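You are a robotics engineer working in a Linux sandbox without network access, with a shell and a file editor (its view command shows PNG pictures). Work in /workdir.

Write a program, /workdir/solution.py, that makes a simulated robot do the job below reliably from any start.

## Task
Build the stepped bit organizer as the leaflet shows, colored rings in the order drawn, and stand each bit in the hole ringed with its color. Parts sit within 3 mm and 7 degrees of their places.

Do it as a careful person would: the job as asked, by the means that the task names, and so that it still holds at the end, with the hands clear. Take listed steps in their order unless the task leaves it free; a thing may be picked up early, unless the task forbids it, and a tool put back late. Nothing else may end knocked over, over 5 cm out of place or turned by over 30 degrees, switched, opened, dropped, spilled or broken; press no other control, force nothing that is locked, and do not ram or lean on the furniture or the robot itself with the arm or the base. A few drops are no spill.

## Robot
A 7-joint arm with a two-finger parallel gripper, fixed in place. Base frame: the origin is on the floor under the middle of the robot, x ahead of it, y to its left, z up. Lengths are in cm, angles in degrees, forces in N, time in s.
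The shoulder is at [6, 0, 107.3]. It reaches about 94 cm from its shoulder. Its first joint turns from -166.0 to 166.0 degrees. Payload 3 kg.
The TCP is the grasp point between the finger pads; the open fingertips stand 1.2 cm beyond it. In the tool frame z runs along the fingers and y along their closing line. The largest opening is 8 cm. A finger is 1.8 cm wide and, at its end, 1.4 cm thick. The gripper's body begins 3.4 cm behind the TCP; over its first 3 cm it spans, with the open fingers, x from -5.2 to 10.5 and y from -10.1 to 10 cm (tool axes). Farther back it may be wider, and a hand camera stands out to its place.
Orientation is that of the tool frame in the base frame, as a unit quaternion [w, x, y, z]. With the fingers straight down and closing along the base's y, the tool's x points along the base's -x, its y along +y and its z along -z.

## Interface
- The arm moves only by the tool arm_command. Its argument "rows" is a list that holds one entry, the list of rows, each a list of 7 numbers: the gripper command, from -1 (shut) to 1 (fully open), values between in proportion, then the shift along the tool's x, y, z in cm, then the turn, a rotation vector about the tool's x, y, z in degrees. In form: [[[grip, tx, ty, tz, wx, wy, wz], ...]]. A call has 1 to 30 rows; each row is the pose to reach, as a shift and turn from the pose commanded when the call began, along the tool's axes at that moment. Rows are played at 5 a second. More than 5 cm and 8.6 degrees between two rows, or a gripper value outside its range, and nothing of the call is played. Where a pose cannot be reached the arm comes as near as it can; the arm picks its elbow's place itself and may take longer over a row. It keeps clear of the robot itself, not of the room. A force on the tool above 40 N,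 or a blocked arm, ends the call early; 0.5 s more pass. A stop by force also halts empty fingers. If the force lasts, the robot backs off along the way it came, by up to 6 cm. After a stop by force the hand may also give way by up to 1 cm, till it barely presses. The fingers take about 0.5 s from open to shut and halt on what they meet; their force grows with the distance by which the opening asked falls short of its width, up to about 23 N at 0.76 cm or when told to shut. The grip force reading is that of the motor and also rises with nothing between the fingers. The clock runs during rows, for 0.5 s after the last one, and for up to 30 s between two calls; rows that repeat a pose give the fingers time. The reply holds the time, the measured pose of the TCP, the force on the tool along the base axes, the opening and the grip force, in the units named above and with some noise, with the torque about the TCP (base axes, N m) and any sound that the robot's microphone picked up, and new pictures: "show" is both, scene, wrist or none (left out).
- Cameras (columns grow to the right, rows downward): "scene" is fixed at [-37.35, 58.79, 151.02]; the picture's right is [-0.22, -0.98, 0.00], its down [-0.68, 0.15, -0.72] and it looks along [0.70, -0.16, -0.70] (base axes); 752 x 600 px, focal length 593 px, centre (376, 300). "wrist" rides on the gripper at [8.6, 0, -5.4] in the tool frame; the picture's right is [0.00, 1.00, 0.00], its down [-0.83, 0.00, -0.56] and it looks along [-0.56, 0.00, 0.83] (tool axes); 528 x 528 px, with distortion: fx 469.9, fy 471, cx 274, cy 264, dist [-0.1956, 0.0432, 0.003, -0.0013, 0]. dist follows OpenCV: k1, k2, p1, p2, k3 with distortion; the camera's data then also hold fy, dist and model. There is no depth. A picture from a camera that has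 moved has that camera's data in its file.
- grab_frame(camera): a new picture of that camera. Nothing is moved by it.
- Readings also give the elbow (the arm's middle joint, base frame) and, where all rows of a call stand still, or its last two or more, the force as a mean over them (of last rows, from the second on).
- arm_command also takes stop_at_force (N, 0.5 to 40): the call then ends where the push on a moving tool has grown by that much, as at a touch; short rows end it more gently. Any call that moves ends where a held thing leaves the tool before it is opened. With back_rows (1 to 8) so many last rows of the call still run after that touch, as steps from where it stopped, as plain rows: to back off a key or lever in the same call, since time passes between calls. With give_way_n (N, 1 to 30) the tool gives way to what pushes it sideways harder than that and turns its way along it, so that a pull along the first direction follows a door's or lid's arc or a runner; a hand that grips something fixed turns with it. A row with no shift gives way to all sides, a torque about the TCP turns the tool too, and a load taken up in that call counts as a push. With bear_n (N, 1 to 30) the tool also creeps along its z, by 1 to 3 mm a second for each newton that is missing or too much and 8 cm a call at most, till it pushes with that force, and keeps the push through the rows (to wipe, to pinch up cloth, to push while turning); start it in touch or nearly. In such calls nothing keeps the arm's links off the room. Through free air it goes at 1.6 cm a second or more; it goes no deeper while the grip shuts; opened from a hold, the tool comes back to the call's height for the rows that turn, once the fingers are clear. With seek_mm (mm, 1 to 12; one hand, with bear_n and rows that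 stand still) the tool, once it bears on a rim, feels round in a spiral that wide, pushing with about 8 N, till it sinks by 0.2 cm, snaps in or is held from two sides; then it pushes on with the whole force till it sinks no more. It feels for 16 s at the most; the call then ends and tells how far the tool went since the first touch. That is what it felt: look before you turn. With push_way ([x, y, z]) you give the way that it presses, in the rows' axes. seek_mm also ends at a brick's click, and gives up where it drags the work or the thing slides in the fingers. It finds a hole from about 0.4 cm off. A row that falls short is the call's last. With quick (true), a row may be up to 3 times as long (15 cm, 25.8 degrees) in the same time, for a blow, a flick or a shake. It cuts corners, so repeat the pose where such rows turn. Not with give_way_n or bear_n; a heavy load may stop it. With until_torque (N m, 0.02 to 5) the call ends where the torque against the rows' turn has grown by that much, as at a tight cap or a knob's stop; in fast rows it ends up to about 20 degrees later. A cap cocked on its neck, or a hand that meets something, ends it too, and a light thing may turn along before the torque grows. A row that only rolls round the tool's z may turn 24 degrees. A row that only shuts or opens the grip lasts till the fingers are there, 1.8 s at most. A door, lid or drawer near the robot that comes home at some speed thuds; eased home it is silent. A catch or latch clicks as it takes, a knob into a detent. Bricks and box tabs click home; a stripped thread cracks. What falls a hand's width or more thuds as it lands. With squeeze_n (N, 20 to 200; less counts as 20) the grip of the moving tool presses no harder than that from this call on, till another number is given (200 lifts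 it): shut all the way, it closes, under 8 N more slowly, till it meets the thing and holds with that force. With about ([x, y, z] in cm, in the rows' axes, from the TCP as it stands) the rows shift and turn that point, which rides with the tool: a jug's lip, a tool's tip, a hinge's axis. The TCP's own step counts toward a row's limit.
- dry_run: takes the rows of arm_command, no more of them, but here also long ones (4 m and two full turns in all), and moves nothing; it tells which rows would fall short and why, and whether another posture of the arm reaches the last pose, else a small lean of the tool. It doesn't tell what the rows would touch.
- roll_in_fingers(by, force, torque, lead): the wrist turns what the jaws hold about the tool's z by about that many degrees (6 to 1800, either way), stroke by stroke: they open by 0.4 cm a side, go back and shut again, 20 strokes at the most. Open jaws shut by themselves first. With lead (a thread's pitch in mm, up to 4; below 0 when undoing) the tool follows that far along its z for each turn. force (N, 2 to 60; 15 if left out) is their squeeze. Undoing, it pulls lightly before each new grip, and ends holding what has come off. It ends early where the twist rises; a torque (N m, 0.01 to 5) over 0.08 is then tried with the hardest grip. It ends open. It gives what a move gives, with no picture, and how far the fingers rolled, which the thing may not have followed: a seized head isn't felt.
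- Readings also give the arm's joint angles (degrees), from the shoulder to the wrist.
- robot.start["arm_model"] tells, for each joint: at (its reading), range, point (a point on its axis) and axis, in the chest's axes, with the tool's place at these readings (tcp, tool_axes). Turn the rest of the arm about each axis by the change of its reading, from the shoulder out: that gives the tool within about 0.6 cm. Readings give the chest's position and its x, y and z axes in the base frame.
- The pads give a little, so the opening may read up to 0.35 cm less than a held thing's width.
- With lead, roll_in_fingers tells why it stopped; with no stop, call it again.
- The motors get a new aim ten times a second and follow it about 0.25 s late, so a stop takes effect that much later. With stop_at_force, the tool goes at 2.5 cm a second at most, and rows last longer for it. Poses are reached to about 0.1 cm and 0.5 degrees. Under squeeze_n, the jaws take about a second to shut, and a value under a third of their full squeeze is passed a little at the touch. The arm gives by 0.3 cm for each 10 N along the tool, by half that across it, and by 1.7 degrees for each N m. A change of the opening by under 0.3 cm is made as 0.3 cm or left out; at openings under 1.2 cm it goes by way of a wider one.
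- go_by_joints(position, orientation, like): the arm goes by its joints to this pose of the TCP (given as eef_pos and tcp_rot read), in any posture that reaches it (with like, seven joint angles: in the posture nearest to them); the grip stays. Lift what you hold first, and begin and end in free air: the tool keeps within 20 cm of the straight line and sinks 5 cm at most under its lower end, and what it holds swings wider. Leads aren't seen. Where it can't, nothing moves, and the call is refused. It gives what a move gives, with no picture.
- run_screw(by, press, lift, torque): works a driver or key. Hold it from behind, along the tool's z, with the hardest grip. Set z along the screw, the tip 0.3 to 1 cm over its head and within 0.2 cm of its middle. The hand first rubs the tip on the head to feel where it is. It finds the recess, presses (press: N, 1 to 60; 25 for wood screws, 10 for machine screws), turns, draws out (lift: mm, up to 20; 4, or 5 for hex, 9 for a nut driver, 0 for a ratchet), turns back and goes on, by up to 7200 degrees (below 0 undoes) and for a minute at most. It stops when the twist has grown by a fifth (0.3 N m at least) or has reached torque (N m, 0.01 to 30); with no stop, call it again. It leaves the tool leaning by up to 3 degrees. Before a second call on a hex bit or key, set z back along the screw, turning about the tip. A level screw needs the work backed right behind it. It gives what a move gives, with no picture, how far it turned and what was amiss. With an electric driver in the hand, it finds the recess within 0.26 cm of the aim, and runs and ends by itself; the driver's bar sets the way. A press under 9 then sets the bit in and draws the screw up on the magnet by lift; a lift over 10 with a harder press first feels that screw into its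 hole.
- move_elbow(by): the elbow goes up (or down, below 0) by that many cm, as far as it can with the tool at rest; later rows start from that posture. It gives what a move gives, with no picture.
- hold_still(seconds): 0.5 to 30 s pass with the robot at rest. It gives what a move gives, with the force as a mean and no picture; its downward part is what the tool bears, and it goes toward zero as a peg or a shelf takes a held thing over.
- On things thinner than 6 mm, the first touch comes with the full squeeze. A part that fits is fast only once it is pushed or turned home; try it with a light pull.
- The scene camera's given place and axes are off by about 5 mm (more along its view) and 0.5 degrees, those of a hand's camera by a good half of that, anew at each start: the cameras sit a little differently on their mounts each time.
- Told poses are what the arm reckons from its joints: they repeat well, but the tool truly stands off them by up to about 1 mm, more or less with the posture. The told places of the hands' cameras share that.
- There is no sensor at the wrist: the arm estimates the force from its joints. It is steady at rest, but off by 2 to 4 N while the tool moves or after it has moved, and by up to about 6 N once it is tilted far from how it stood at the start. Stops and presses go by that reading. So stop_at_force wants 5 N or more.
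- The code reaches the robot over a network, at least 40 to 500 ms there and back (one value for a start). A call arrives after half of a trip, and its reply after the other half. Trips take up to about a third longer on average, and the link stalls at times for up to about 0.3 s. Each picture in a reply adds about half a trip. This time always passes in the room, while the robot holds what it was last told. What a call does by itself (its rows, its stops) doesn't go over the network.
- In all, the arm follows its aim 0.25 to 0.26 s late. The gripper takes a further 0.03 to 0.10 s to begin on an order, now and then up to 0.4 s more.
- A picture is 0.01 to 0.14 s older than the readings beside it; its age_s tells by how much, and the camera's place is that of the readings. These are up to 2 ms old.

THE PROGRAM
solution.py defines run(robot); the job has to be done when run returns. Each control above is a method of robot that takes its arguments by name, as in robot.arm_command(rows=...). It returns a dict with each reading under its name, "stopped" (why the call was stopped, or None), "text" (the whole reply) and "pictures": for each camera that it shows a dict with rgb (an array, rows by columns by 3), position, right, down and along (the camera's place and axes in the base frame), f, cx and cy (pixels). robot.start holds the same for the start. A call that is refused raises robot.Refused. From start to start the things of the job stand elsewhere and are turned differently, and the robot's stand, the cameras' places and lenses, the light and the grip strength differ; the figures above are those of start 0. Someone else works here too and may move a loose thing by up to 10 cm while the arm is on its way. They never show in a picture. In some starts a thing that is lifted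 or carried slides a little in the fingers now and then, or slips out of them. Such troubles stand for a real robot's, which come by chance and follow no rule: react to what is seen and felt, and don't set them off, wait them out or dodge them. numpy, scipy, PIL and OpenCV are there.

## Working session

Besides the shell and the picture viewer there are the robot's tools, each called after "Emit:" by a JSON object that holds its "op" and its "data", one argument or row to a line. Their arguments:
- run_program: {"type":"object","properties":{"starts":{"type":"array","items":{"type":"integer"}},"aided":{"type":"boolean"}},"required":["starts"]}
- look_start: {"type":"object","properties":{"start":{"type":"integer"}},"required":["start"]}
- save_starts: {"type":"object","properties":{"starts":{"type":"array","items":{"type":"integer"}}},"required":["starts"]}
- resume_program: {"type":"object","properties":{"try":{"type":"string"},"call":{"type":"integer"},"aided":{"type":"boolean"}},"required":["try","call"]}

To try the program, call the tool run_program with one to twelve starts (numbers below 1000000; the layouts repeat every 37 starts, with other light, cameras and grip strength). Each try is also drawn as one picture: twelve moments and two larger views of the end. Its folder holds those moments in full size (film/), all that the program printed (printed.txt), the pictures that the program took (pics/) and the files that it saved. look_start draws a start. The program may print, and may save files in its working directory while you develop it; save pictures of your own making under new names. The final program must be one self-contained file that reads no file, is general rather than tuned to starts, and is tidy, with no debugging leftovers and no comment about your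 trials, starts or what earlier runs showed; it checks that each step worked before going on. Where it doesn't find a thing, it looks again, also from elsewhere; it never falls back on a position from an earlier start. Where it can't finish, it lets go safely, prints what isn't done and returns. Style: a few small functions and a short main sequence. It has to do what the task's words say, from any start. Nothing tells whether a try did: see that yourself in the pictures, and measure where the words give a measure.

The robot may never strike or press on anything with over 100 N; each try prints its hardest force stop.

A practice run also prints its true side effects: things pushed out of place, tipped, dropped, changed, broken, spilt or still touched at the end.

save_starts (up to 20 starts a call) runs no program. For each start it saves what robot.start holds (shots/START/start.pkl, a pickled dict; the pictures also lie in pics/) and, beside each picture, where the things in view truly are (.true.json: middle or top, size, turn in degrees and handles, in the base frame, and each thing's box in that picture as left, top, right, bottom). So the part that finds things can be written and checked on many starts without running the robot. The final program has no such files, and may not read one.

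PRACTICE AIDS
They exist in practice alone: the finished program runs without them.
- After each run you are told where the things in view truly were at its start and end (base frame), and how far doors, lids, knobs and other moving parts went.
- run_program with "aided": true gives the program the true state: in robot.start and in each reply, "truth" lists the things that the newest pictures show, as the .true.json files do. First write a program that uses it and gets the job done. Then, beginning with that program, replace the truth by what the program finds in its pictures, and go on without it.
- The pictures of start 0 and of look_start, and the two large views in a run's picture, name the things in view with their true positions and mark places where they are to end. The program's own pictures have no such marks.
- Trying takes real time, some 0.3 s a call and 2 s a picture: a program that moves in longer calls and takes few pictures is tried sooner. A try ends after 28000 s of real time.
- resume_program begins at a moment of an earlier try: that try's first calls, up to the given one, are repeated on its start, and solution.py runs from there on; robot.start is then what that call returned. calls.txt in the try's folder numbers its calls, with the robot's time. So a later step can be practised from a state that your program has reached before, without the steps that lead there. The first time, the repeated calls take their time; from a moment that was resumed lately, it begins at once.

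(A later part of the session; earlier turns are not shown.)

View /workdir/tmp/m.png

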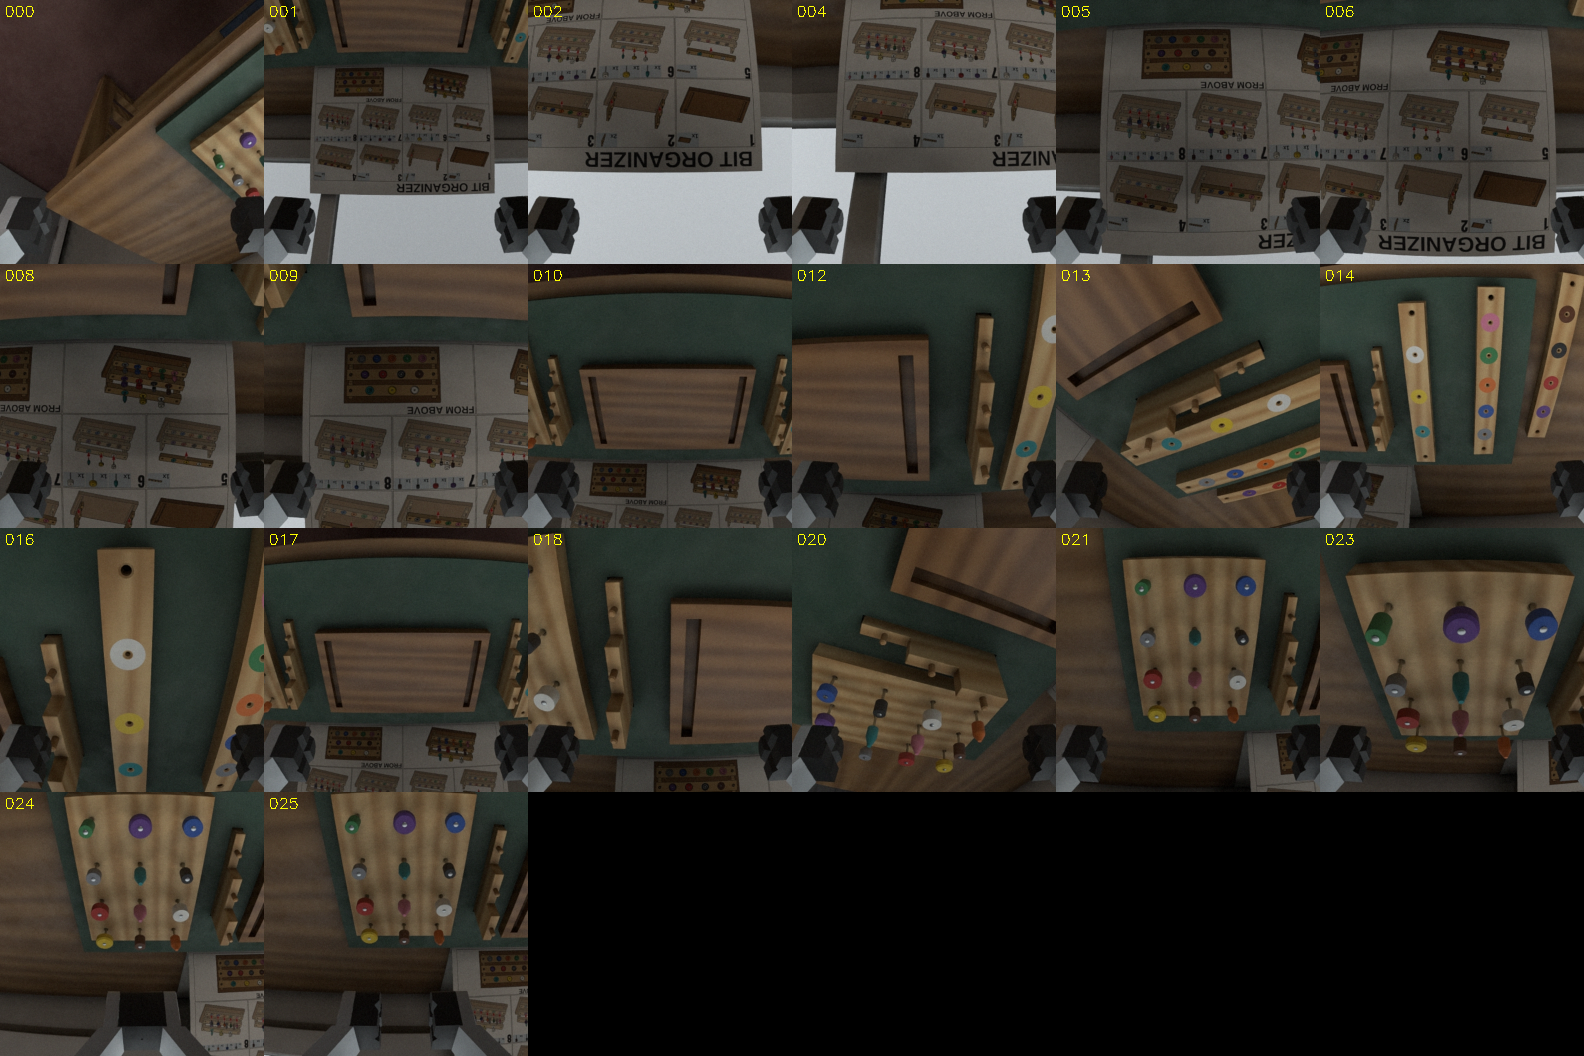

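```bash
cd /workdir; python - <<'EOF'
import cv2,numpy as np
ims=[cv2.resize(np.clip(cv2.imread(f'runs/005_start0/pics/{n}_wrist.png')[::-1,::-1]*2.4,0,255).astype(np.uint8),(900,900),interpolation=cv2.INTER_CUBIC) for n in ('006','005')]
cv2.imwrite('tmp/leaflet.png',np.hstack(ims))
EOF
```

```text
(no output)
```

View /workdir/tmp/leaflet.png

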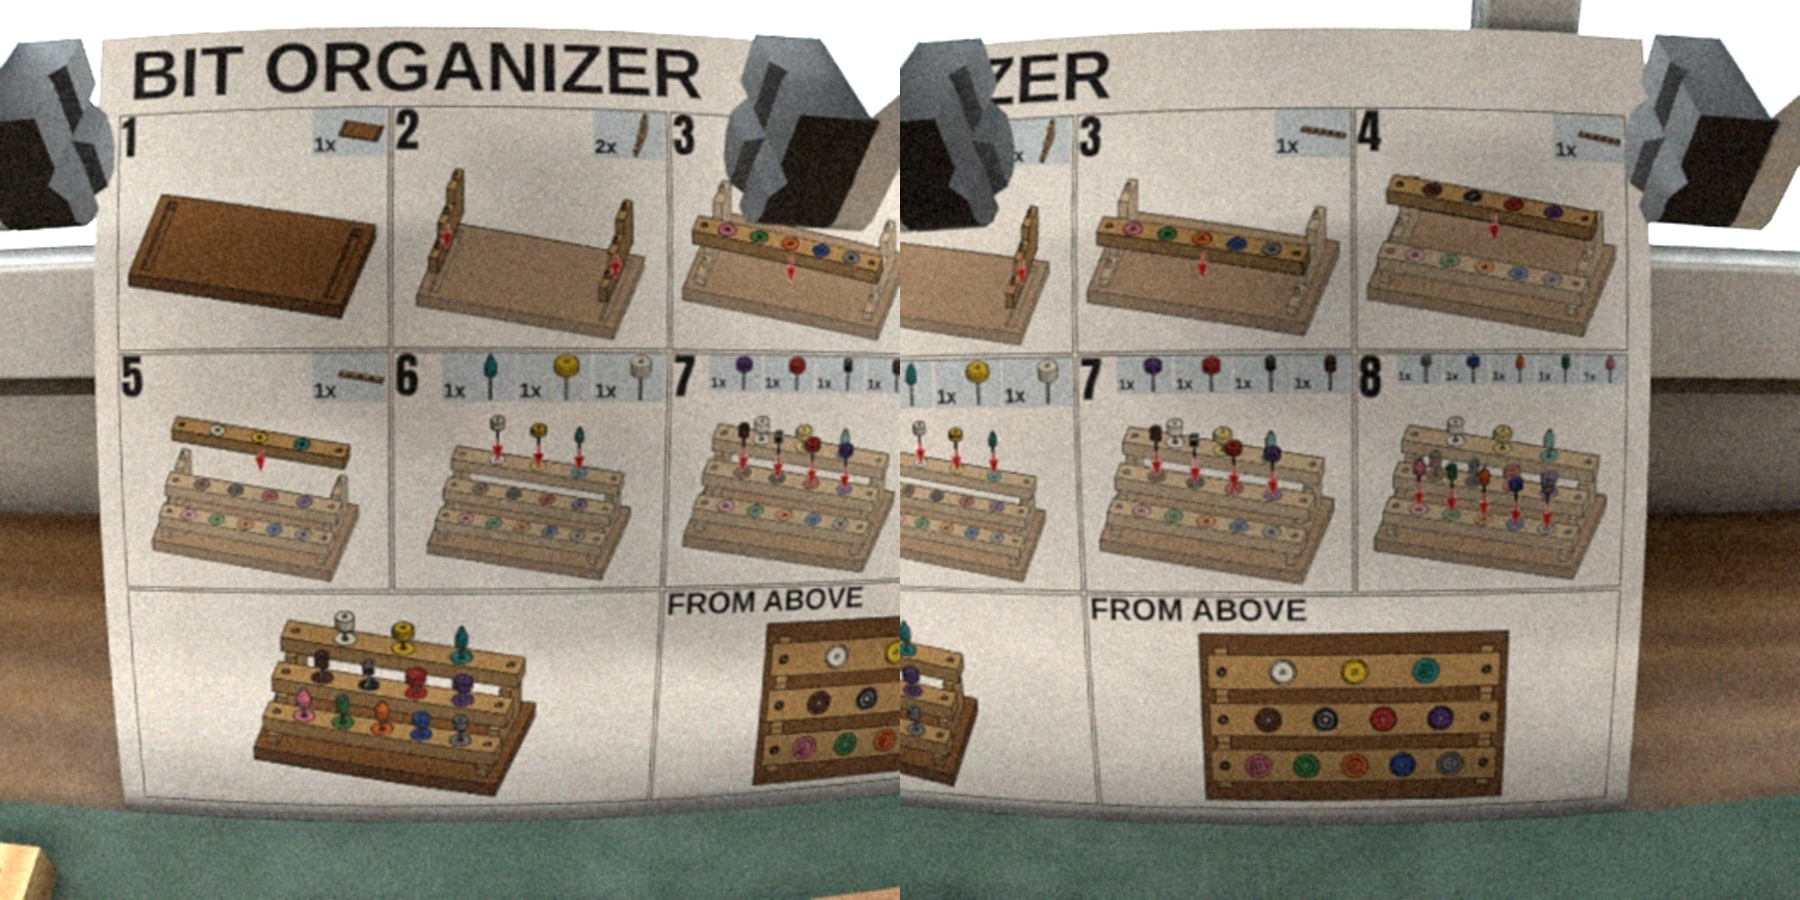

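Emit:
{"op": "run_program", "data": {
  "starts": [159,160,161,162,163,164,165,166,167,168,169,170]
}}

```text
start 159: the program ran to its end; ended at 743 s after 372 calls; force stops 0; side effects: none; picture: runs/036_start159/film.png
truly, at the start (base frame, cm): stepped side middle [44.6, 59.5, 78.6], turned -45.0 degrees; stepped side middle [70.8, 33.3, 78.6], turned -45.0 degrees; pink cone stone middle [80.6, 26.9, 78.7], turned -45.0 degrees; green barrel stone middle [76.4, 15.6, 78.5], turned -45.0 degrees; orange bullet stone middle [81.0, 34.3, 78.7], turned -45.0 degrees; blue wheel stone middle [69.3, 22.7, 78.1], turned -45.0 degrees; grey cup stone middle [80.3, 19.5, 78.3], turned -45.0 degrees; five hole rail middle [36.1, 68.0, 76.5], turned 45.0 degrees; brown coarse drum middle [84.5, 30.8, 78.4], turned -45.0 degrees; black fine drum middle [73.2, 26.6, 78.3], turned -45.0 degrees; red flap sander middle [84.2, 23.4, 78.1], turned -45.0 degrees; purple abrasive buff middle [72.8, 19.1, 78.2], turned -45.0 degrees; four hole rail middle [27.3, 72.1, 76.5], turned -121.0 degrees; white felt bob middle [77.1, 30.4, 78.3], turned -45.0 degrees; yellow cotton mop middle [88.0, 27.3, 78.2], turned -45.0 degrees; teal rubber point middle [76.7, 23.0, 78.8], turned -45.0 degrees
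truly, at the end (base frame, cm): stepped side middle [51.4, 56.9, 80.4], turned -45.0 degrees; stepped side middle [68.2, 40.0, 80.4], turned -45.0 degrees; pink cone stone middle [50.4, 51.4, 81.8], turned -49.0 degrees; green barrel stone middle [53.4, 48.3, 81.6], turned -45.0 degrees; orange bullet stone middle [56.4, 45.2, 81.8], turned -45.0 degrees; blue wheel stone middle [59.6, 42.1, 81.1], turned -45.0 degrees; grey cup stone middle [62.7, 39.0, 81.4], turned -46.0 degrees; five hole rail middle [56.5, 45.2, 79.6], turned -45.0 degrees; brown coarse drum middle [54.3, 54.0, 83.9], turned -31.0 degrees; black fine drum middle [58.0, 50.3, 83.8], turned -45.0 degrees; red flap sander middle [61.6, 46.6, 83.6], turned -31.0 degrees; purple abrasive buff middle [65.3, 42.9, 83.7], turned -45.0 degrees; four hole rail middle [59.8, 48.5, 82.0], turned -45.0 degrees; white felt bob middle [58.5, 56.2, 86.1], turned -45.0 degrees; yellow cotton mop middle [63.1, 51.7, 86.0], turned -108.0 degrees; teal rubber point middle [67.6, 47.2, 86.7], turned -87.0 degrees
The organizer is built and filled.

start 160: the program ran to its end; ended at 574 s after 330 calls; force stops 0; side effects: none; picture: runs/036_start160/film.png
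truly, at the start (base frame, cm): stepped side middle [34.0, 55.9, 78.6], turned -45.0 degrees; stepped side middle [60.2, 29.8, 78.6], turned -45.0 degrees; pink cone stone middle [70.0, 23.4, 78.7], turned -45.0 degrees; green barrel stone middle [65.8, 12.1, 78.5], turned -45.0 degrees; orange bullet stone middle [70.4, 30.8, 78.7], turned -45.0 degrees; blue wheel stone middle [58.7, 19.1, 78.1], turned -45.0 degrees; grey cup stone middle [69.7, 16.0, 78.3], turned -45.0 degrees; five hole rail middle [25.5, 64.4, 76.5], turned 45.0 degrees; brown coarse drum middle [73.9, 27.3, 78.4], turned -45.0 degrees; black fine drum middle [62.6, 23.0, 78.3], turned -45.0 degrees; red flap sander middle [73.5, 19.8, 78.1], turned -45.0 degrees; purple abrasive buff middle [62.2, 15.6, 78.2], turned -45.0 degrees; four hole rail middle [16.9, 73.5, 75.9], turned 30.0 degrees; white felt bob middle [66.5, 26.9, 78.3], turned -45.0 degrees; yellow cotton mop middle [77.4, 23.7, 78.2], turned -45.0 degrees; teal rubber point middle [66.1, 19.5, 78.8], turned -45.0 degrees
truly, at the end (base frame, cm): stepped side middle [40.8, 53.4, 80.4], turned -45.0 degrees; stepped side middle [57.7, 36.6, 80.4], turned -45.0 degrees; pink cone stone middle [39.7, 48.0, 81.8], turned -45.0 degrees; green barrel stone middle [42.9, 44.9, 81.6], turned -45.0 degrees; orange bullet stone middle [46.0, 41.8, 81.8], turned -45.0 degrees; blue wheel stone middle [49.1, 38.7, 81.1], turned -45.0 degrees; grey cup stone middle [52.2, 35.5, 81.4], turned -44.0 degrees; five hole rail middle [46.0, 41.8, 79.6], turned -45.0 degrees; brown coarse drum middle [43.8, 50.5, 83.9], turned -45.0 degrees; black fine drum middle [47.4, 46.8, 83.8], turned -45.0 degrees; red flap sander middle [51.1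, 43.2, 83.6], turned -45.0 degrees; purple abrasive buff middle [54.7, 39.5, 83.7], turned -45.0 degrees; four hole rail middle [49.3, 45.0, 82.0], turned -45.0 degrees; white felt bob middle [48.0, 52.8, 86.1], turned -45.0 degrees; yellow cotton mop middle [52.5, 48.3, 86.0], turned -45.0 degrees; teal rubber point middle [57.0, 43.8, 86.7], turned -44.0 degrees
The organizer is built and filled.

start 161: the program ran to its end; ended at 683 s after 351 calls; force stops 0; side effects: none; picture: runs/036_start161/film.png
truly, at the start (base frame, cm): stepped side middle [41.1, 55.9, 78.6], turned -45.0 degrees; stepped side middle [67.2, 29.8, 78.6], turned -45.0 degrees; pink cone stone middle [77.1, 23.4, 78.7], turned -45.0 degrees; green barrel stone middle [72.8, 12.1, 78.5], turned -45.0 degrees; orange bullet stone middle [77.4, 30.8, 78.7], turned -45.0 degrees; blue wheel stone middle [65.8, 19.1, 78.1], turned -45.0 degrees; grey cup stone middle [76.7, 16.0, 78.3], turned -45.0 degrees; five hole rail middle [32.6, 64.4, 76.5], turned 45.0 degrees; brown coarse drum middle [81.0, 27.3, 78.4], turned -45.0 degrees; black fine drum middle [69.6, 23.0, 78.3], turned -45.0 degrees; red flap sander middle [80.6, 19.9, 78.1], turned -45.0 degrees; purple abrasive buff middle [69.3, 15.6, 78.2], turned -45.0 degrees; four hole rail middle [28.6, 78.4, 75.0], turned -130.0 degrees; white felt bob middle [73.5, 26.9, 78.3], turned -45.0 degrees; yellow cotton mop middle [84.5, 23.7, 78.2], turned -45.0 degrees; teal rubber point middle [73.2, 19.5, 78.8], turned -45.0 degrees
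truly, at the end (base frame, cm): stepped side middle [47.9, 53.4, 80.4], turned -45.0 degrees; stepped side middle [64.7, 36.6, 80.4], turned -45.0 degrees; pink cone stone middle [46.8, 48.0, 81.8], turned -53.0 degrees; green barrel stone middle [49.9, 44.9, 81.6], turned -45.0 degrees; orange bullet stone middle [53.0, 41.7, 81.8], turned -45.0 degrees; blue wheel stone middle [56.1, 38.6, 81.1], turned -45.0 degrees; grey cup stone middle [59.2, 35.5, 81.4], turned -45.0 degrees; five hole rail middle [53.0, 41.7, 79.6], turned -45.0 degrees; brown coarse drum middle [50.8, 50.6, 83.9], turned -45.0 degrees; black fine drum middle [54.5, 46.9, 83.8], turned -48.0 degrees; red flap sander middle [58.1, 43.2, 83.6], turned -45.0 degrees; purple abrasive buff middle [61.9, 39.5, 83.7], turned -46.0 degrees; four hole rail middle [56.3, 45.0, 82.0], turned -45.0 degrees; white felt bob middle [55.0, 52.8, 86.1], turned -45.0 degrees; yellow cotton mop middle [59.5, 48.3, 86.0], turned -31.0 degrees; teal rubber point middle [64.1, 43.6, 86.7], turned -45.0 degrees
The organizer is built and filled.

start 162: the program ran to its end; ended at 641 s after 373 calls; force stops 0; side effects: none; picture: runs/036_start162/film.png
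truly, at the start (base frame, cm): stepped side middle [37.5, 66.5, 78.6], turned -45.0 degrees; stepped side middle [63.7, 40.4, 78.6], turned -45.0 degrees; pink cone stone middle [73.5, 34.0, 78.7], turned -45.0 degrees; green barrel stone middle [69.3, 22.7, 78.5], turned -45.0 degrees; orange bullet stone middle [73.9, 41.4, 78.7], turned -45.0 degrees; blue wheel stone middle [62.2, 29.7, 78.1], turned -45.0 degrees; grey cup stone middle [73.2, 26.6, 78.3], turned -45.0 degrees; five hole rail middle [29.1, 75.0, 76.5], turned 45.0 degrees; brown coarse drum middle [77.4, 37.9, 78.4], turned -45.0 degrees; black fine drum middle [66.1, 33.6, 78.3], turned -45.0 degrees; red flap sander middle [77.1, 30.5, 78.1], turned -45.0 degrees; purple abrasive buff middle [65.8, 26.2, 78.2], turned -45.0 degrees; four hole rail middle [20.6, 84.5, 75.0], turned 45.0 degrees; white felt bob middle [70.0, 37.5, 78.3], turned -45.0 degrees; yellow cotton mop middle [81.0, 34.4, 78.2], turned -45.0 degrees; teal rubber point middle [69.6, 30.1, 78.8], turned -45.0 degrees
truly, at the end (base frame, cm): stepped side middle [44.4, 64.1, 80.4], turned -45.0 degrees; stepped side middle [61.2, 47.2, 80.4], turned -45.0 degrees; pink cone stone middle [43.5, 58.6, 81.8], turned -45.0 degrees; green barrel stone middle [46.4, 55.5, 81.6], turned -45.0 degrees; orange bullet stone middle [49.5, 52.4, 81.8], turned -45.0 degrees; blue wheel stone middle [52.7, 49.3, 81.1], turned -45.0 degrees; grey cup stone middle [55.8, 46.1, 81.4], turned -45.0 degrees; five hole rail middle [49.6, 52.4, 79.6], turned -45.0 degrees; brown coarse drum middle [47.3, 61.2, 83.9], turned -45.0 degrees; black fine drum middle [51.0, 57.5, 83.8], turned -45.0 degrees; red flap sander middle [54.6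, 53.8, 83.6], turned -45.0 degrees; purple abrasive buff middle [58.3, 50.1, 83.7], turned -44.0 degrees; four hole rail middle [52.8, 55.6, 82.0], turned -45.0 degrees; white felt bob middle [51.5, 63.4, 86.1], turned -45.0 degrees; yellow cotton mop middle [56.1, 58.9, 86.0], turned -45.0 degrees; three hole rail middle [56.0, 58.9, 84.4], turned -45.0 degrees
inspect pink bit: it is not where it was
The organizer is built and filled.

start 163: the program ran to its end; ended at 623 s after 332 calls; force stops 0; side effects: none; picture: runs/036_start163/film.png
truly, at the start (base frame, cm): stepped side middle [34.0, 55.9, 78.6], turned -45.0 degrees; stepped side middle [60.2, 29.8, 78.6], turned -45.0 degrees; pink cone stone middle [70.0, 23.4, 78.7], turned -45.0 degrees; green barrel stone middle [65.8, 12.1, 78.5], turned -45.0 degrees; orange bullet stone middle [70.4, 30.8, 78.7], turned -45.0 degrees; blue wheel stone middle [58.7, 19.1, 78.1], turned -45.0 degrees; grey cup stone middle [69.7, 16.0, 78.3], turned -45.0 degrees; five hole rail middle [27.2, 64.7, 76.5], turned 42.0 degrees; brown coarse drum middle [73.9, 27.3, 78.4], turned -45.0 degrees; black fine drum middle [62.6, 23.0, 78.3], turned -45.0 degrees; red flap sander middle [73.5, 19.8, 78.1], turned -45.0 degrees; purple abrasive buff middle [62.2, 15.6, 78.2], turned -45.0 degrees; four hole rail middle [21.4, 77.4, 76.1], turned 18.0 degrees; white felt bob middle [66.5, 26.9, 78.3], turned -45.0 degrees; yellow cotton mop middle [77.4, 23.7, 78.2], turned -45.0 degrees; teal rubber point middle [66.1, 19.5, 78.8], turned -45.0 degrees
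truly, at the end (base frame, cm): stepped side middle [40.8, 53.4, 80.4], turned -45.0 degrees; stepped side middle [57.8, 36.6, 80.4], turned -45.0 degrees; pink cone stone middle [39.8, 47.9, 81.8], turned -45.0 degrees; green barrel stone middle [42.9, 44.8, 81.6], turned -45.0 degrees; orange bullet stone middle [46.1, 41.7, 81.8], turned -44.0 degrees; blue wheel stone middle [49.2, 38.6, 81.1], turned -45.0 degrees; grey cup stone middle [52.3, 35.5, 81.4], turned -45.0 degrees; five hole rail middle [46.1, 41.7, 79.6], turned -45.0 degrees; brown coarse drum middle [43.8, 50.4, 83.9], turned -45.0 degrees; black fine drum middle [47.5, 46.8, 83.8], turned -45.0 degrees; red flap sander middle [51.2, 43.2, 83.6], turned -44.0 degrees; purple abrasive buff middle [54.8, 39.5, 83.7], turned -45.0 degrees; four hole rail middle [49.3, 45.0, 82.0], turned -45.0 degrees; white felt bob middle [48.0, 52.8, 86.1], turned -45.0 degrees; yellow cotton mop middle [52.6, 48.2, 86.0], turned -52.0 degrees; teal rubber point middle [57.1, 43.8, 86.7], turned -45.0 degrees
The organizer is built and filled.

start 164: the program ran to its end; ended at 649 s after 353 calls; force stops 0; side effects: none; picture: runs/036_start164/film.png
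truly, at the start (base frame, cm): stepped side middle [37.5, 59.5, 78.6], turned -45.0 degrees; stepped side middle [63.7, 33.3, 78.6], turned -45.0 degrees; pink cone stone middle [73.5, 26.9, 78.7], turned -45.0 degrees; green barrel stone middle [69.3, 15.6, 78.5], turned -45.0 degrees; orange bullet stone middle [73.9, 34.3, 78.7], turned -45.0 degrees; blue wheel stone middle [62.2, 22.7, 78.1], turned -45.0 degrees; grey cup stone middle [73.2, 19.5, 78.3], turned -45.0 degrees; five hole rail middle [30.5, 67.3, 76.5], turned -136.0 degrees; brown coarse drum middle [77.4, 30.8, 78.4], turned -45.0 degrees; black fine drum middle [66.1, 26.6, 78.3], turned -45.0 degrees; red flap sander middle [77.1, 23.4, 78.1], turned -45.0 degrees; purple abrasive buff middle [65.8, 19.1, 78.2], turned -45.0 degrees; four hole rail middle [27.7, 77.9, 76.5], turned 29.0 degrees; white felt bob middle [70.0, 30.4, 78.3], turned -45.0 degrees; yellow cotton mop middle [81.0, 27.3, 78.2], turned -45.0 degrees; teal rubber point middle [69.6, 23.0, 78.8], turned -45.0 degrees
truly, at the end (base frame, cm): stepped side middle [44.6, 57.1, 80.4], turned -45.0 degrees; stepped side middle [61.3, 40.2, 80.4], turned -45.0 degrees; pink cone stone middle [43.5, 51.6, 81.8], turned -46.0 degrees; green barrel stone middle [46.7, 48.5, 81.6], turned -45.0 degrees; orange bullet stone middle [49.6, 45.4, 81.8], turned -45.0 degrees; blue wheel stone middle [52.8, 42.3, 81.1], turned -45.0 degrees; grey cup stone middle [55.9, 39.2, 81.4], turned -46.0 degrees; five hole rail middle [49.7, 45.4, 79.6], turned -45.0 degrees; brown coarse drum middle [47.5, 54.2, 83.9], turned -45.0 degrees; black fine drum middle [51.1, 50.6, 83.8], turned -46.0 degrees; red flap sander middle [54.8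, 46.8, 83.6], turned -45.0 degrees; purple abrasive buff middle [58.5, 43.1, 83.7], turned -46.0 degrees; four hole rail middle [53.0, 48.7, 82.0], turned -45.0 degrees; white felt bob middle [51.7, 56.5, 86.1], turned -45.0 degrees; yellow cotton mop middle [56.1, 51.9, 86.0], turned -45.0 degrees; teal rubber point middle [60.7, 47.4, 86.7], turned -45.0 degrees
install four hole rail: it is not where it was
The organizer is built and filled.

start 165: the program ran to its end; ended at 706 s after 335 calls; force stops 0; side effects: none; picture: runs/036_start165/film.png
truly, at the start (base frame, cm): stepped side middle [48.2, 48.9, 78.6], turned -45.0 degrees; stepped side middle [74.3, 22.7, 78.6], turned -45.0 degrees; pink cone stone middle [84.1, 16.3, 78.7], turned -45.0 degrees; green barrel stone middle [79.9, 5.0, 78.5], turned -45.0 degrees; orange bullet stone middle [84.5, 23.7, 78.7], turned -45.0 degrees; blue wheel stone middle [72.8, 12.1, 78.1], turned -45.0 degrees; grey cup stone middle [83.8, 8.9, 78.3], turned -45.0 degrees; five hole rail middle [45.7, 65.3, 76.5], turned -139.0 degrees; brown coarse drum middle [88.0, 20.2, 78.4], turned -45.0 degrees; black fine drum middle [76.7, 16.0, 78.3], turned -45.0 degrees; red flap sander middle [87.7, 12.8, 78.1], turned -45.0 degrees; purple abrasive buff middle [76.4, 8.5, 78.2], turned -45.0 degrees; four hole rail middle [36.4, 71.3, 76.0], turned 62.0 degrees; white felt bob middle [80.6, 19.8, 78.3], turned -45.0 degrees; yellow cotton mop middle [91.6, 16.7, 78.2], turned -45.0 degrees; teal rubber point middle [80.2, 12.4, 78.8], turned -45.0 degrees
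truly, at the end (base frame, cm): stepped side middle [55.0, 46.3, 80.4], turned -45.0 degrees; stepped side middle [71.8, 29.5, 80.4], turned -45.0 degrees; pink cone stone middle [53.9, 40.8, 81.8], turned -46.0 degrees; green barrel stone middle [57.0, 37.7, 81.6], turned -45.0 degrees; orange bullet stone middle [60.1, 34.6, 81.8], turned -30.0 degrees; blue wheel stone middle [63.2, 31.5, 81.1], turned -45.0 degrees; grey cup stone middle [66.4, 28.4, 81.4], turned -45.0 degrees; five hole rail middle [60.1, 34.6, 79.6], turned -45.0 degrees; brown coarse drum middle [57.9, 43.4, 83.9], turned -90.0 degrees; black fine drum middle [61.6, 39.7, 83.8], turned -45.0 degrees; red flap sander middle [65.2, 36.0, 83.6], turned -32.0 degrees; purple abrasive buff middle [68.9, 32.3, 83.7], turned -45.0 degrees; four hole rail middle [63.4, 37.9, 82.0], turned -45.0 degrees; white felt bob middle [62.1, 45.6, 86.1], turned -45.0 degrees; yellow cotton mop middle [66.6, 41.1, 86.0], turned -120.0 degrees; teal rubber point middle [71.2, 36.6, 86.7], turned -45.0 degrees
The organizer is built and filled.

start 166: the program ran to its end; ended at 593 s after 338 calls; force stops 0; side effects: none; picture: runs/036_start166/film.png
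truly, at the start (base frame, cm): stepped side middle [37.5, 52.4, 78.6], turned -45.0 degrees; stepped side middle [63.7, 26.2, 78.6], turned -45.0 degrees; pink cone stone middle [73.5, 19.8, 78.7], turned -45.0 degrees; green barrel stone middle [69.3, 8.5, 78.5], turned -45.0 degrees; orange bullet stone middle [73.9, 27.3, 78.7], turned -45.0 degrees; blue wheel stone middle [62.2, 15.6, 78.1], turned -45.0 degrees; grey cup stone middle [73.2, 12.4, 78.3], turned -45.0 degrees; five hole rail middle [29.1, 60.9, 76.5], turned 45.0 degrees; brown coarse drum middle [77.4, 23.7, 78.4], turned -45.0 degrees; black fine drum middle [66.1, 19.5, 78.3], turned -45.0 degrees; red flap sander middle [77.1, 16.3, 78.1], turned -45.0 degrees; purple abrasive buff middle [65.8, 12.1, 78.2], turned -45.0 degrees; four hole rail middle [24.5, 70.6, 76.4], turned -117.0 degrees; white felt bob middle [70.0, 23.4, 78.3], turned -45.0 degrees; yellow cotton mop middle [81.0, 20.2, 78.2], turned -45.0 degrees; teal rubber point middle [69.6, 15.9, 78.8], turned -45.0 degrees
truly, at the end (base frame, cm): stepped side middle [44.3, 49.8, 80.4], turned -45.0 degrees; stepped side middle [61.2, 33.0, 80.4], turned -45.0 degrees; pink cone stone middle [43.2, 44.4, 81.8], turned -45.0 degrees; green barrel stone middle [46.4, 41.2, 81.6], turned -45.0 degrees; orange bullet stone middle [49.5, 38.1, 81.8], turned -45.0 degrees; blue wheel stone middle [52.6, 35.1, 81.1], turned -45.0 degrees; grey cup stone middle [55.8, 31.9, 81.4], turned -45.0 degrees; five hole rail middle [49.5, 38.1, 79.6], turned -45.0 degrees; brown coarse drum middle [47.2, 46.9, 83.9], turned -45.0 degrees; black fine drum middle [50.9, 43.3, 83.8], turned -45.0 degrees; red flap sander middle [54.6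, 39.5, 83.6], turned -45.0 degrees; purple abrasive buff middle [58.4, 35.9, 83.7], turned -45.0 degrees; four hole rail middle [52.8, 41.4, 82.0], turned -45.0 degrees; white felt bob middle [51.5, 49.2, 86.1], turned -45.0 degrees; yellow cotton mop middle [56.0, 44.7, 86.0], turned -45.0 degrees; teal rubber point middle [60.5, 40.2, 86.7], turned -45.0 degrees
The organizer is built and filled.

start 167: the program ran to its end; ended at 2556 s after 1367 calls; force stops 0; side effects: none; picture: runs/036_start167/film.png
truly, at the start (base frame, cm): stepped side middle [41.1, 48.9, 78.6], turned -45.0 degrees; stepped side middle [67.2, 22.7, 78.6], turned -45.0 degrees; pink cone stone middle [77.1, 16.3, 78.7], turned -45.0 degrees; green barrel stone middle [72.8, 5.0, 78.5], turned -45.0 degrees; orange bullet stone middle [77.4, 23.7, 78.7], turned -45.0 degrees; blue wheel stone middle [65.8, 12.1, 78.1], turned -45.0 degrees; grey cup stone middle [76.7, 8.9, 78.3], turned -45.0 degrees; five hole rail middle [32.6, 57.3, 76.5], turned 45.0 degrees; brown coarse drum middle [81.0, 20.2, 78.4], turned -45.0 degrees; black fine drum middle [69.7, 16.0, 78.3], turned -45.0 degrees; red flap sander middle [80.6, 12.8, 78.1], turned -45.0 degrees; purple abrasive buff middle [69.3, 8.5, 78.2], turned -45.0 degrees; four hole rail middle [23.1, 70.4, 75.8], turned 77.0 degrees; white felt bob middle [73.5, 19.8, 78.3], turned -45.0 degrees; yellow cotton mop middle [84.5, 16.7, 78.2], turned -45.0 degrees; teal rubber point middle [73.2, 12.4, 78.8], turned -45.0 degrees
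truly, at the end (base frame, cm): stepped side middle [45.1, 51.1, 80.4], turned -50.0 degrees; stepped side middle [60.4, 32.9, 80.4], turned -50.0 degrees; pink cone stone middle [43.6, 45.8, 81.8], turned -50.0 degrees; green barrel stone middle [46.3, 42.4, 81.6], turned -50.0 degrees; orange bullet stone middle [49.2, 39.0, 81.8], turned -50.0 degrees; blue wheel stone middle [52.0, 35.6, 81.1], turned -50.0 degrees; grey cup stone middle [54.9, 32.3, 81.4], turned -50.0 degrees; five hole rail middle [49.2, 39.0, 79.6], turned -50.0 degrees; brown coarse drum middle [47.9, 48.0, 83.9], turned -50.0 degrees; black fine drum middle [51.1, 44.0, 83.8], turned -51.0 degrees; red flap sander middle [54.4, 40.0, 83.6], turned -50.0 degrees; purple abrasive buff middle [57.7, 36.0, 83.7], turned -50.0 degrees; four hole rail middle [52.8, 42.0, 82.0], turned -50.0 degrees; white felt bob middle [52.2, 49.8, 86.1], turned -50.0 degrees; yellow cotton mop middle [56.2, 45.0, 86.0], turned -46.0 degrees; teal rubber point middle [60.4, 39.9, 86.7], turned -50.0 degrees
install five hole rail: it does not go in
install five hole rail: it does not go in
install five hole rail: it is being levered round in the fingers
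install five hole rail: it is being levered round in the fingers
install five hole rail: it is being levered round in the fingers
install five hole rail: it is being levered round in the fingers
install five hole rail: it does not go in
install five hole rail: it does not go in
install five hole rail: it does not go in
install five hole rail: it is being levered round in the fingers
install five hole rail: it is being levered round in the fingers
install five hole rail: it is being levered round in the fingers
inspect right side: it is not where it was
The organizer is built and filled.

start 168: the program ran to its end; ended at 619 s after 345 calls; force stops 0; side effects: none; picture: runs/036_start168/film.png
truly, at the start (base frame, cm): stepped side middle [44.6, 52.4, 78.6], turned -45.0 degrees; stepped side middle [70.8, 26.2, 78.6], turned -45.0 degrees; pink cone stone middle [80.6, 19.8, 78.7], turned -45.0 degrees; green barrel stone middle [76.4, 8.5, 78.5], turned -45.0 degrees; orange bullet stone middle [81.0, 27.3, 78.7], turned -45.0 degrees; blue wheel stone middle [69.3, 15.6, 78.1], turned -45.0 degrees; grey cup stone middle [80.3, 12.4, 78.3], turned -45.0 degrees; five hole rail middle [36.1, 60.9, 76.5], turned 45.0 degrees; brown coarse drum middle [84.5, 23.7, 78.4], turned -45.0 degrees; black fine drum middle [73.2, 19.5, 78.3], turned -45.0 degrees; red flap sander middle [84.2, 16.3, 78.1], turned -45.0 degrees; purple abrasive buff middle [72.8, 12.1, 78.2], turned -45.0 degrees; four hole rail middle [30.8, 73.8, 76.1], turned -105.0 degrees; white felt bob middle [77.1, 23.4, 78.3], turned -45.0 degrees; yellow cotton mop middle [88.0, 20.2, 78.2], turned -45.0 degrees; teal rubber point middle [76.7, 15.9, 78.8],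 turned -45.0 degrees
truly, at the end (base frame, cm): stepped side middle [51.4, 49.9, 80.4], turned -45.0 degrees; stepped side middle [68.2, 33.1, 80.4], turned -45.0 degrees; pink cone stone middle [50.3, 44.5, 81.8], turned -38.0 degrees; green barrel stone middle [53.4, 41.4, 81.6], turned -45.0 degrees; orange bullet stone middle [56.5, 38.2, 81.8], turned -45.0 degrees; blue wheel stone middle [59.7, 35.2, 81.1], turned -45.0 degrees; grey cup stone middle [62.8, 32.1, 81.4], turned -45.0 degrees; five hole rail middle [56.6, 38.3, 79.6], turned -45.0 degrees; brown coarse drum middle [54.3, 47.0, 83.9], turned -31.0 degrees; black fine drum middle [58.0, 43.4, 83.8], turned -74.0 degrees; red flap sander middle [61.7, 39.6, 83.6], turned -45.0 degrees; purple abrasive buff middle [65.3, 36.0, 83.7], turned -45.0 degrees; four hole rail middle [59.8, 41.5, 82.0], turned -45.0 degrees; white felt bob middle [58.5, 49.3, 86.1], turned -45.0 degrees; yellow cotton mop middle [63.1, 44.7, 86.0], turned -150.0 degrees; teal rubber point middle [67.6, 40.2, 86.7], turned -45.0 degrees
The organizer is built and filled.

start 169: the program ran to its end; ended at 645 s after 388 calls; force stops 0; side effects: none; picture: runs/036_start169/film.png
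truly, at the start (base frame, cm): stepped side middle [48.2, 55.9, 78.6], turned -45.0 degrees; stepped side middle [74.3, 29.8, 78.6], turned -45.0 degrees; pink cone stone middle [84.1, 23.4, 78.7], turned -45.0 degrees; green barrel stone middle [79.9, 12.1, 78.5], turned -45.0 degrees; orange bullet stone middle [84.5, 30.8, 78.7], turned -45.0 degrees; blue wheel stone middle [72.8, 19.1, 78.1], turned -45.0 degrees; grey cup stone middle [83.8, 16.0, 78.3], turned -45.0 degrees; five hole rail middle [44.3, 69.1, 76.5], turned -131.0 degrees; brown coarse drum middle [88.0, 27.3, 78.4], turned -45.0 degrees; black fine drum middle [76.7, 23.0, 78.3], turned -45.0 degrees; red flap sander middle [87.7, 19.8, 78.1], turned -45.0 degrees; purple abrasive buff middle [76.4, 15.6, 78.2], turned -45.0 degrees; four hole rail middle [28.0, 73.6, 76.0], turned -174.0 degrees; white felt bob middle [80.6, 26.9, 78.3], turned -45.0 degrees; yellow cotton mop middle [91.6, 23.7, 78.2], turned -45.0 degrees; teal rubber point middle [80.2, 19.5, 78.8], turned -45.0 degrees
truly, at the end (base frame, cm): stepped side middle [55.0, 53.4, 80.4], turned -45.0 degrees; stepped side middle [71.8, 36.6, 80.4], turned -45.0 degrees; pink cone stone middle [53.9, 47.9, 81.8], turned -30.0 degrees; green barrel stone middle [57.1, 44.8, 81.6], turned -45.0 degrees; orange bullet stone middle [60.3, 41.7, 81.8], turned -45.0 degrees; blue wheel stone middle [63.3, 38.6, 81.1], turned -45.0 degrees; grey cup stone middle [66.4, 35.5, 81.4], turned -44.0 degrees; five hole rail middle [60.2, 41.7, 79.6], turned -45.0 degrees; brown coarse drum middle [57.9, 50.5, 83.9], turned -105.0 degrees; black fine drum middle [61.6, 46.8, 83.8], turned -45.0 degrees; red flap sander middle [65.2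, 43.2, 83.6], turned -31.0 degrees; purple abrasive buff middle [69.0, 39.4, 83.7], turned -45.0 degrees; four hole rail middle [63.4, 45.0, 82.0], turned -45.0 degrees; white felt bob middle [62.2, 52.7, 86.1], turned -45.0 degrees; yellow cotton mop middle [66.6, 48.3, 86.0], turned -90.0 degrees; teal rubber point middle [71.2, 43.7, 86.7], turned -45.0 degrees
install yellow bit: no grip reaches it
install yellow bit: no grip reaches it
install orange bit: no grip reaches it
The organizer is built and filled.

start 170: the program ran to its end; ended at 1290 s after 242 calls; force stops 0; side effects: none; picture: runs/036_start170/film.png
truly, at the start (base frame, cm): stepped side middle [44.6, 45.3, 78.6], turned -45.0 degrees; stepped side middle [70.8, 19.2, 78.6], turned -45.0 degrees; pink cone stone middle [80.6, 12.8, 78.7], turned -45.0 degrees; green barrel stone middle [76.4, 1.5, 78.5], turned -45.0 degrees; orange bullet stone middle [80.9, 20.2, 78.7], turned -45.0 degrees; blue wheel stone middle [69.3, 8.5, 78.1], turned -45.0 degrees; grey cup stone middle [80.3, 5.4, 78.3], turned -45.0 degrees; five hole rail middle [36.1, 53.8, 76.5], turned 45.0 degrees; brown coarse drum middle [84.5, 16.7, 78.4], turned -45.0 degrees; black fine drum middle [73.2, 12.4, 78.3], turned -45.0 degrees; red flap sander middle [84.1, 9.2, 78.1], turned -45.0 degrees; purple abrasive buff middle [72.8, 5.0, 78.2], turned -45.0 degrees; four hole rail middle [30.9, 62.7, 76.4], turned 31.0 degrees; white felt bob middle [77.1, 16.3, 78.3], turned -45.0 degrees; yellow cotton mop middle [88.0, 13.1, 78.2], turned -45.0 degrees; teal rubber point middle [76.7, 8.9, 78.8], turned -45.0 degrees
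truly, at the end (base frame, cm): stepped side middle [47.3, 43.0, 79.7], turned -46.0 degrees; stepped side middle [68.3, 26.0, 80.4], turned -45.0 degrees; pink cone stone middle [80.6, 12.8, 78.7], turned -45.0 degrees; green barrel stone middle [76.4, 1.5, 78.5], turned -45.0 degrees; orange bullet stone middle [80.9, 20.2, 78.7], turned -45.0 degrees; blue wheel stone middle [69.3, 8.5, 78.1], turned -45.0 degrees; grey cup stone middle [80.3, 5.4, 78.3], turned -45.0 degrees; five hole rail middle [36.1, 53.8, 76.5], turned 45.0 degrees; brown coarse drum middle [84.5, 16.7, 78.4], turned -45.0 degrees; black fine drum middle [73.2, 12.4, 78.3], turned -45.0 degrees; red flap sander middle [84.1, 9.2, 78.1], turned -45.0 degrees; purple abrasive buff middle [72.8, 5.0, 78.2], turned -45.0 degrees; four hole rail middle [30.9, 62.7, 76.4], turned 31.0 degrees; white felt bob middle [77.1, 16.3, 78.3], turned -45.0 degrees; yellow cotton mop middle [88.0, 13.1, 78.2], turned -45.0 degrees; teal rubber point middle [76.7, 8.9, 78.8], turned -45.0 degrees
install left side: stopped in row 5: the held thing left the tool; the commanded pose is now the measured one
install left side: it is not found
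install left side: it is not found
install left side: it is not found
install left side: it is not found
Not done: left side, five hole rail, four hole rail, three hole rail, white bit, yellow bit, teal bit, brown bit, black bit, red bit, purple bit, pink bit, green bit, orange bit, blue bit, grey bit
```

```bash
cd /workdir; python - <<'EOF'
import cv2,glob,numpy as np
rows=[]
for s,(a,b) in ((155,(24,42)),(156,(24,42))):
    fs=sorted(glob.glob(f'runs/035_start{s}/pics/*wrist.png'))[a:b]
    M=np.zeros((3*264,6*264,3),np.uint8)
    for i,f in enumerate(fs):
        im=cv2.resize(cv2.imread(f),(264,264)); cv2.putText(im,f"{s} "+f.split('/')[-1][:3],(4,16),0,0.5,(0,255,255))
        M[264*(i//6):264*(i//6+1),264*(i%6):264*(i%6+1)]=im
    rows.append(M)
cv2.imwrite('tmp/m.png',np.vstack(rows))
EOF
```

```text
(no output)
```

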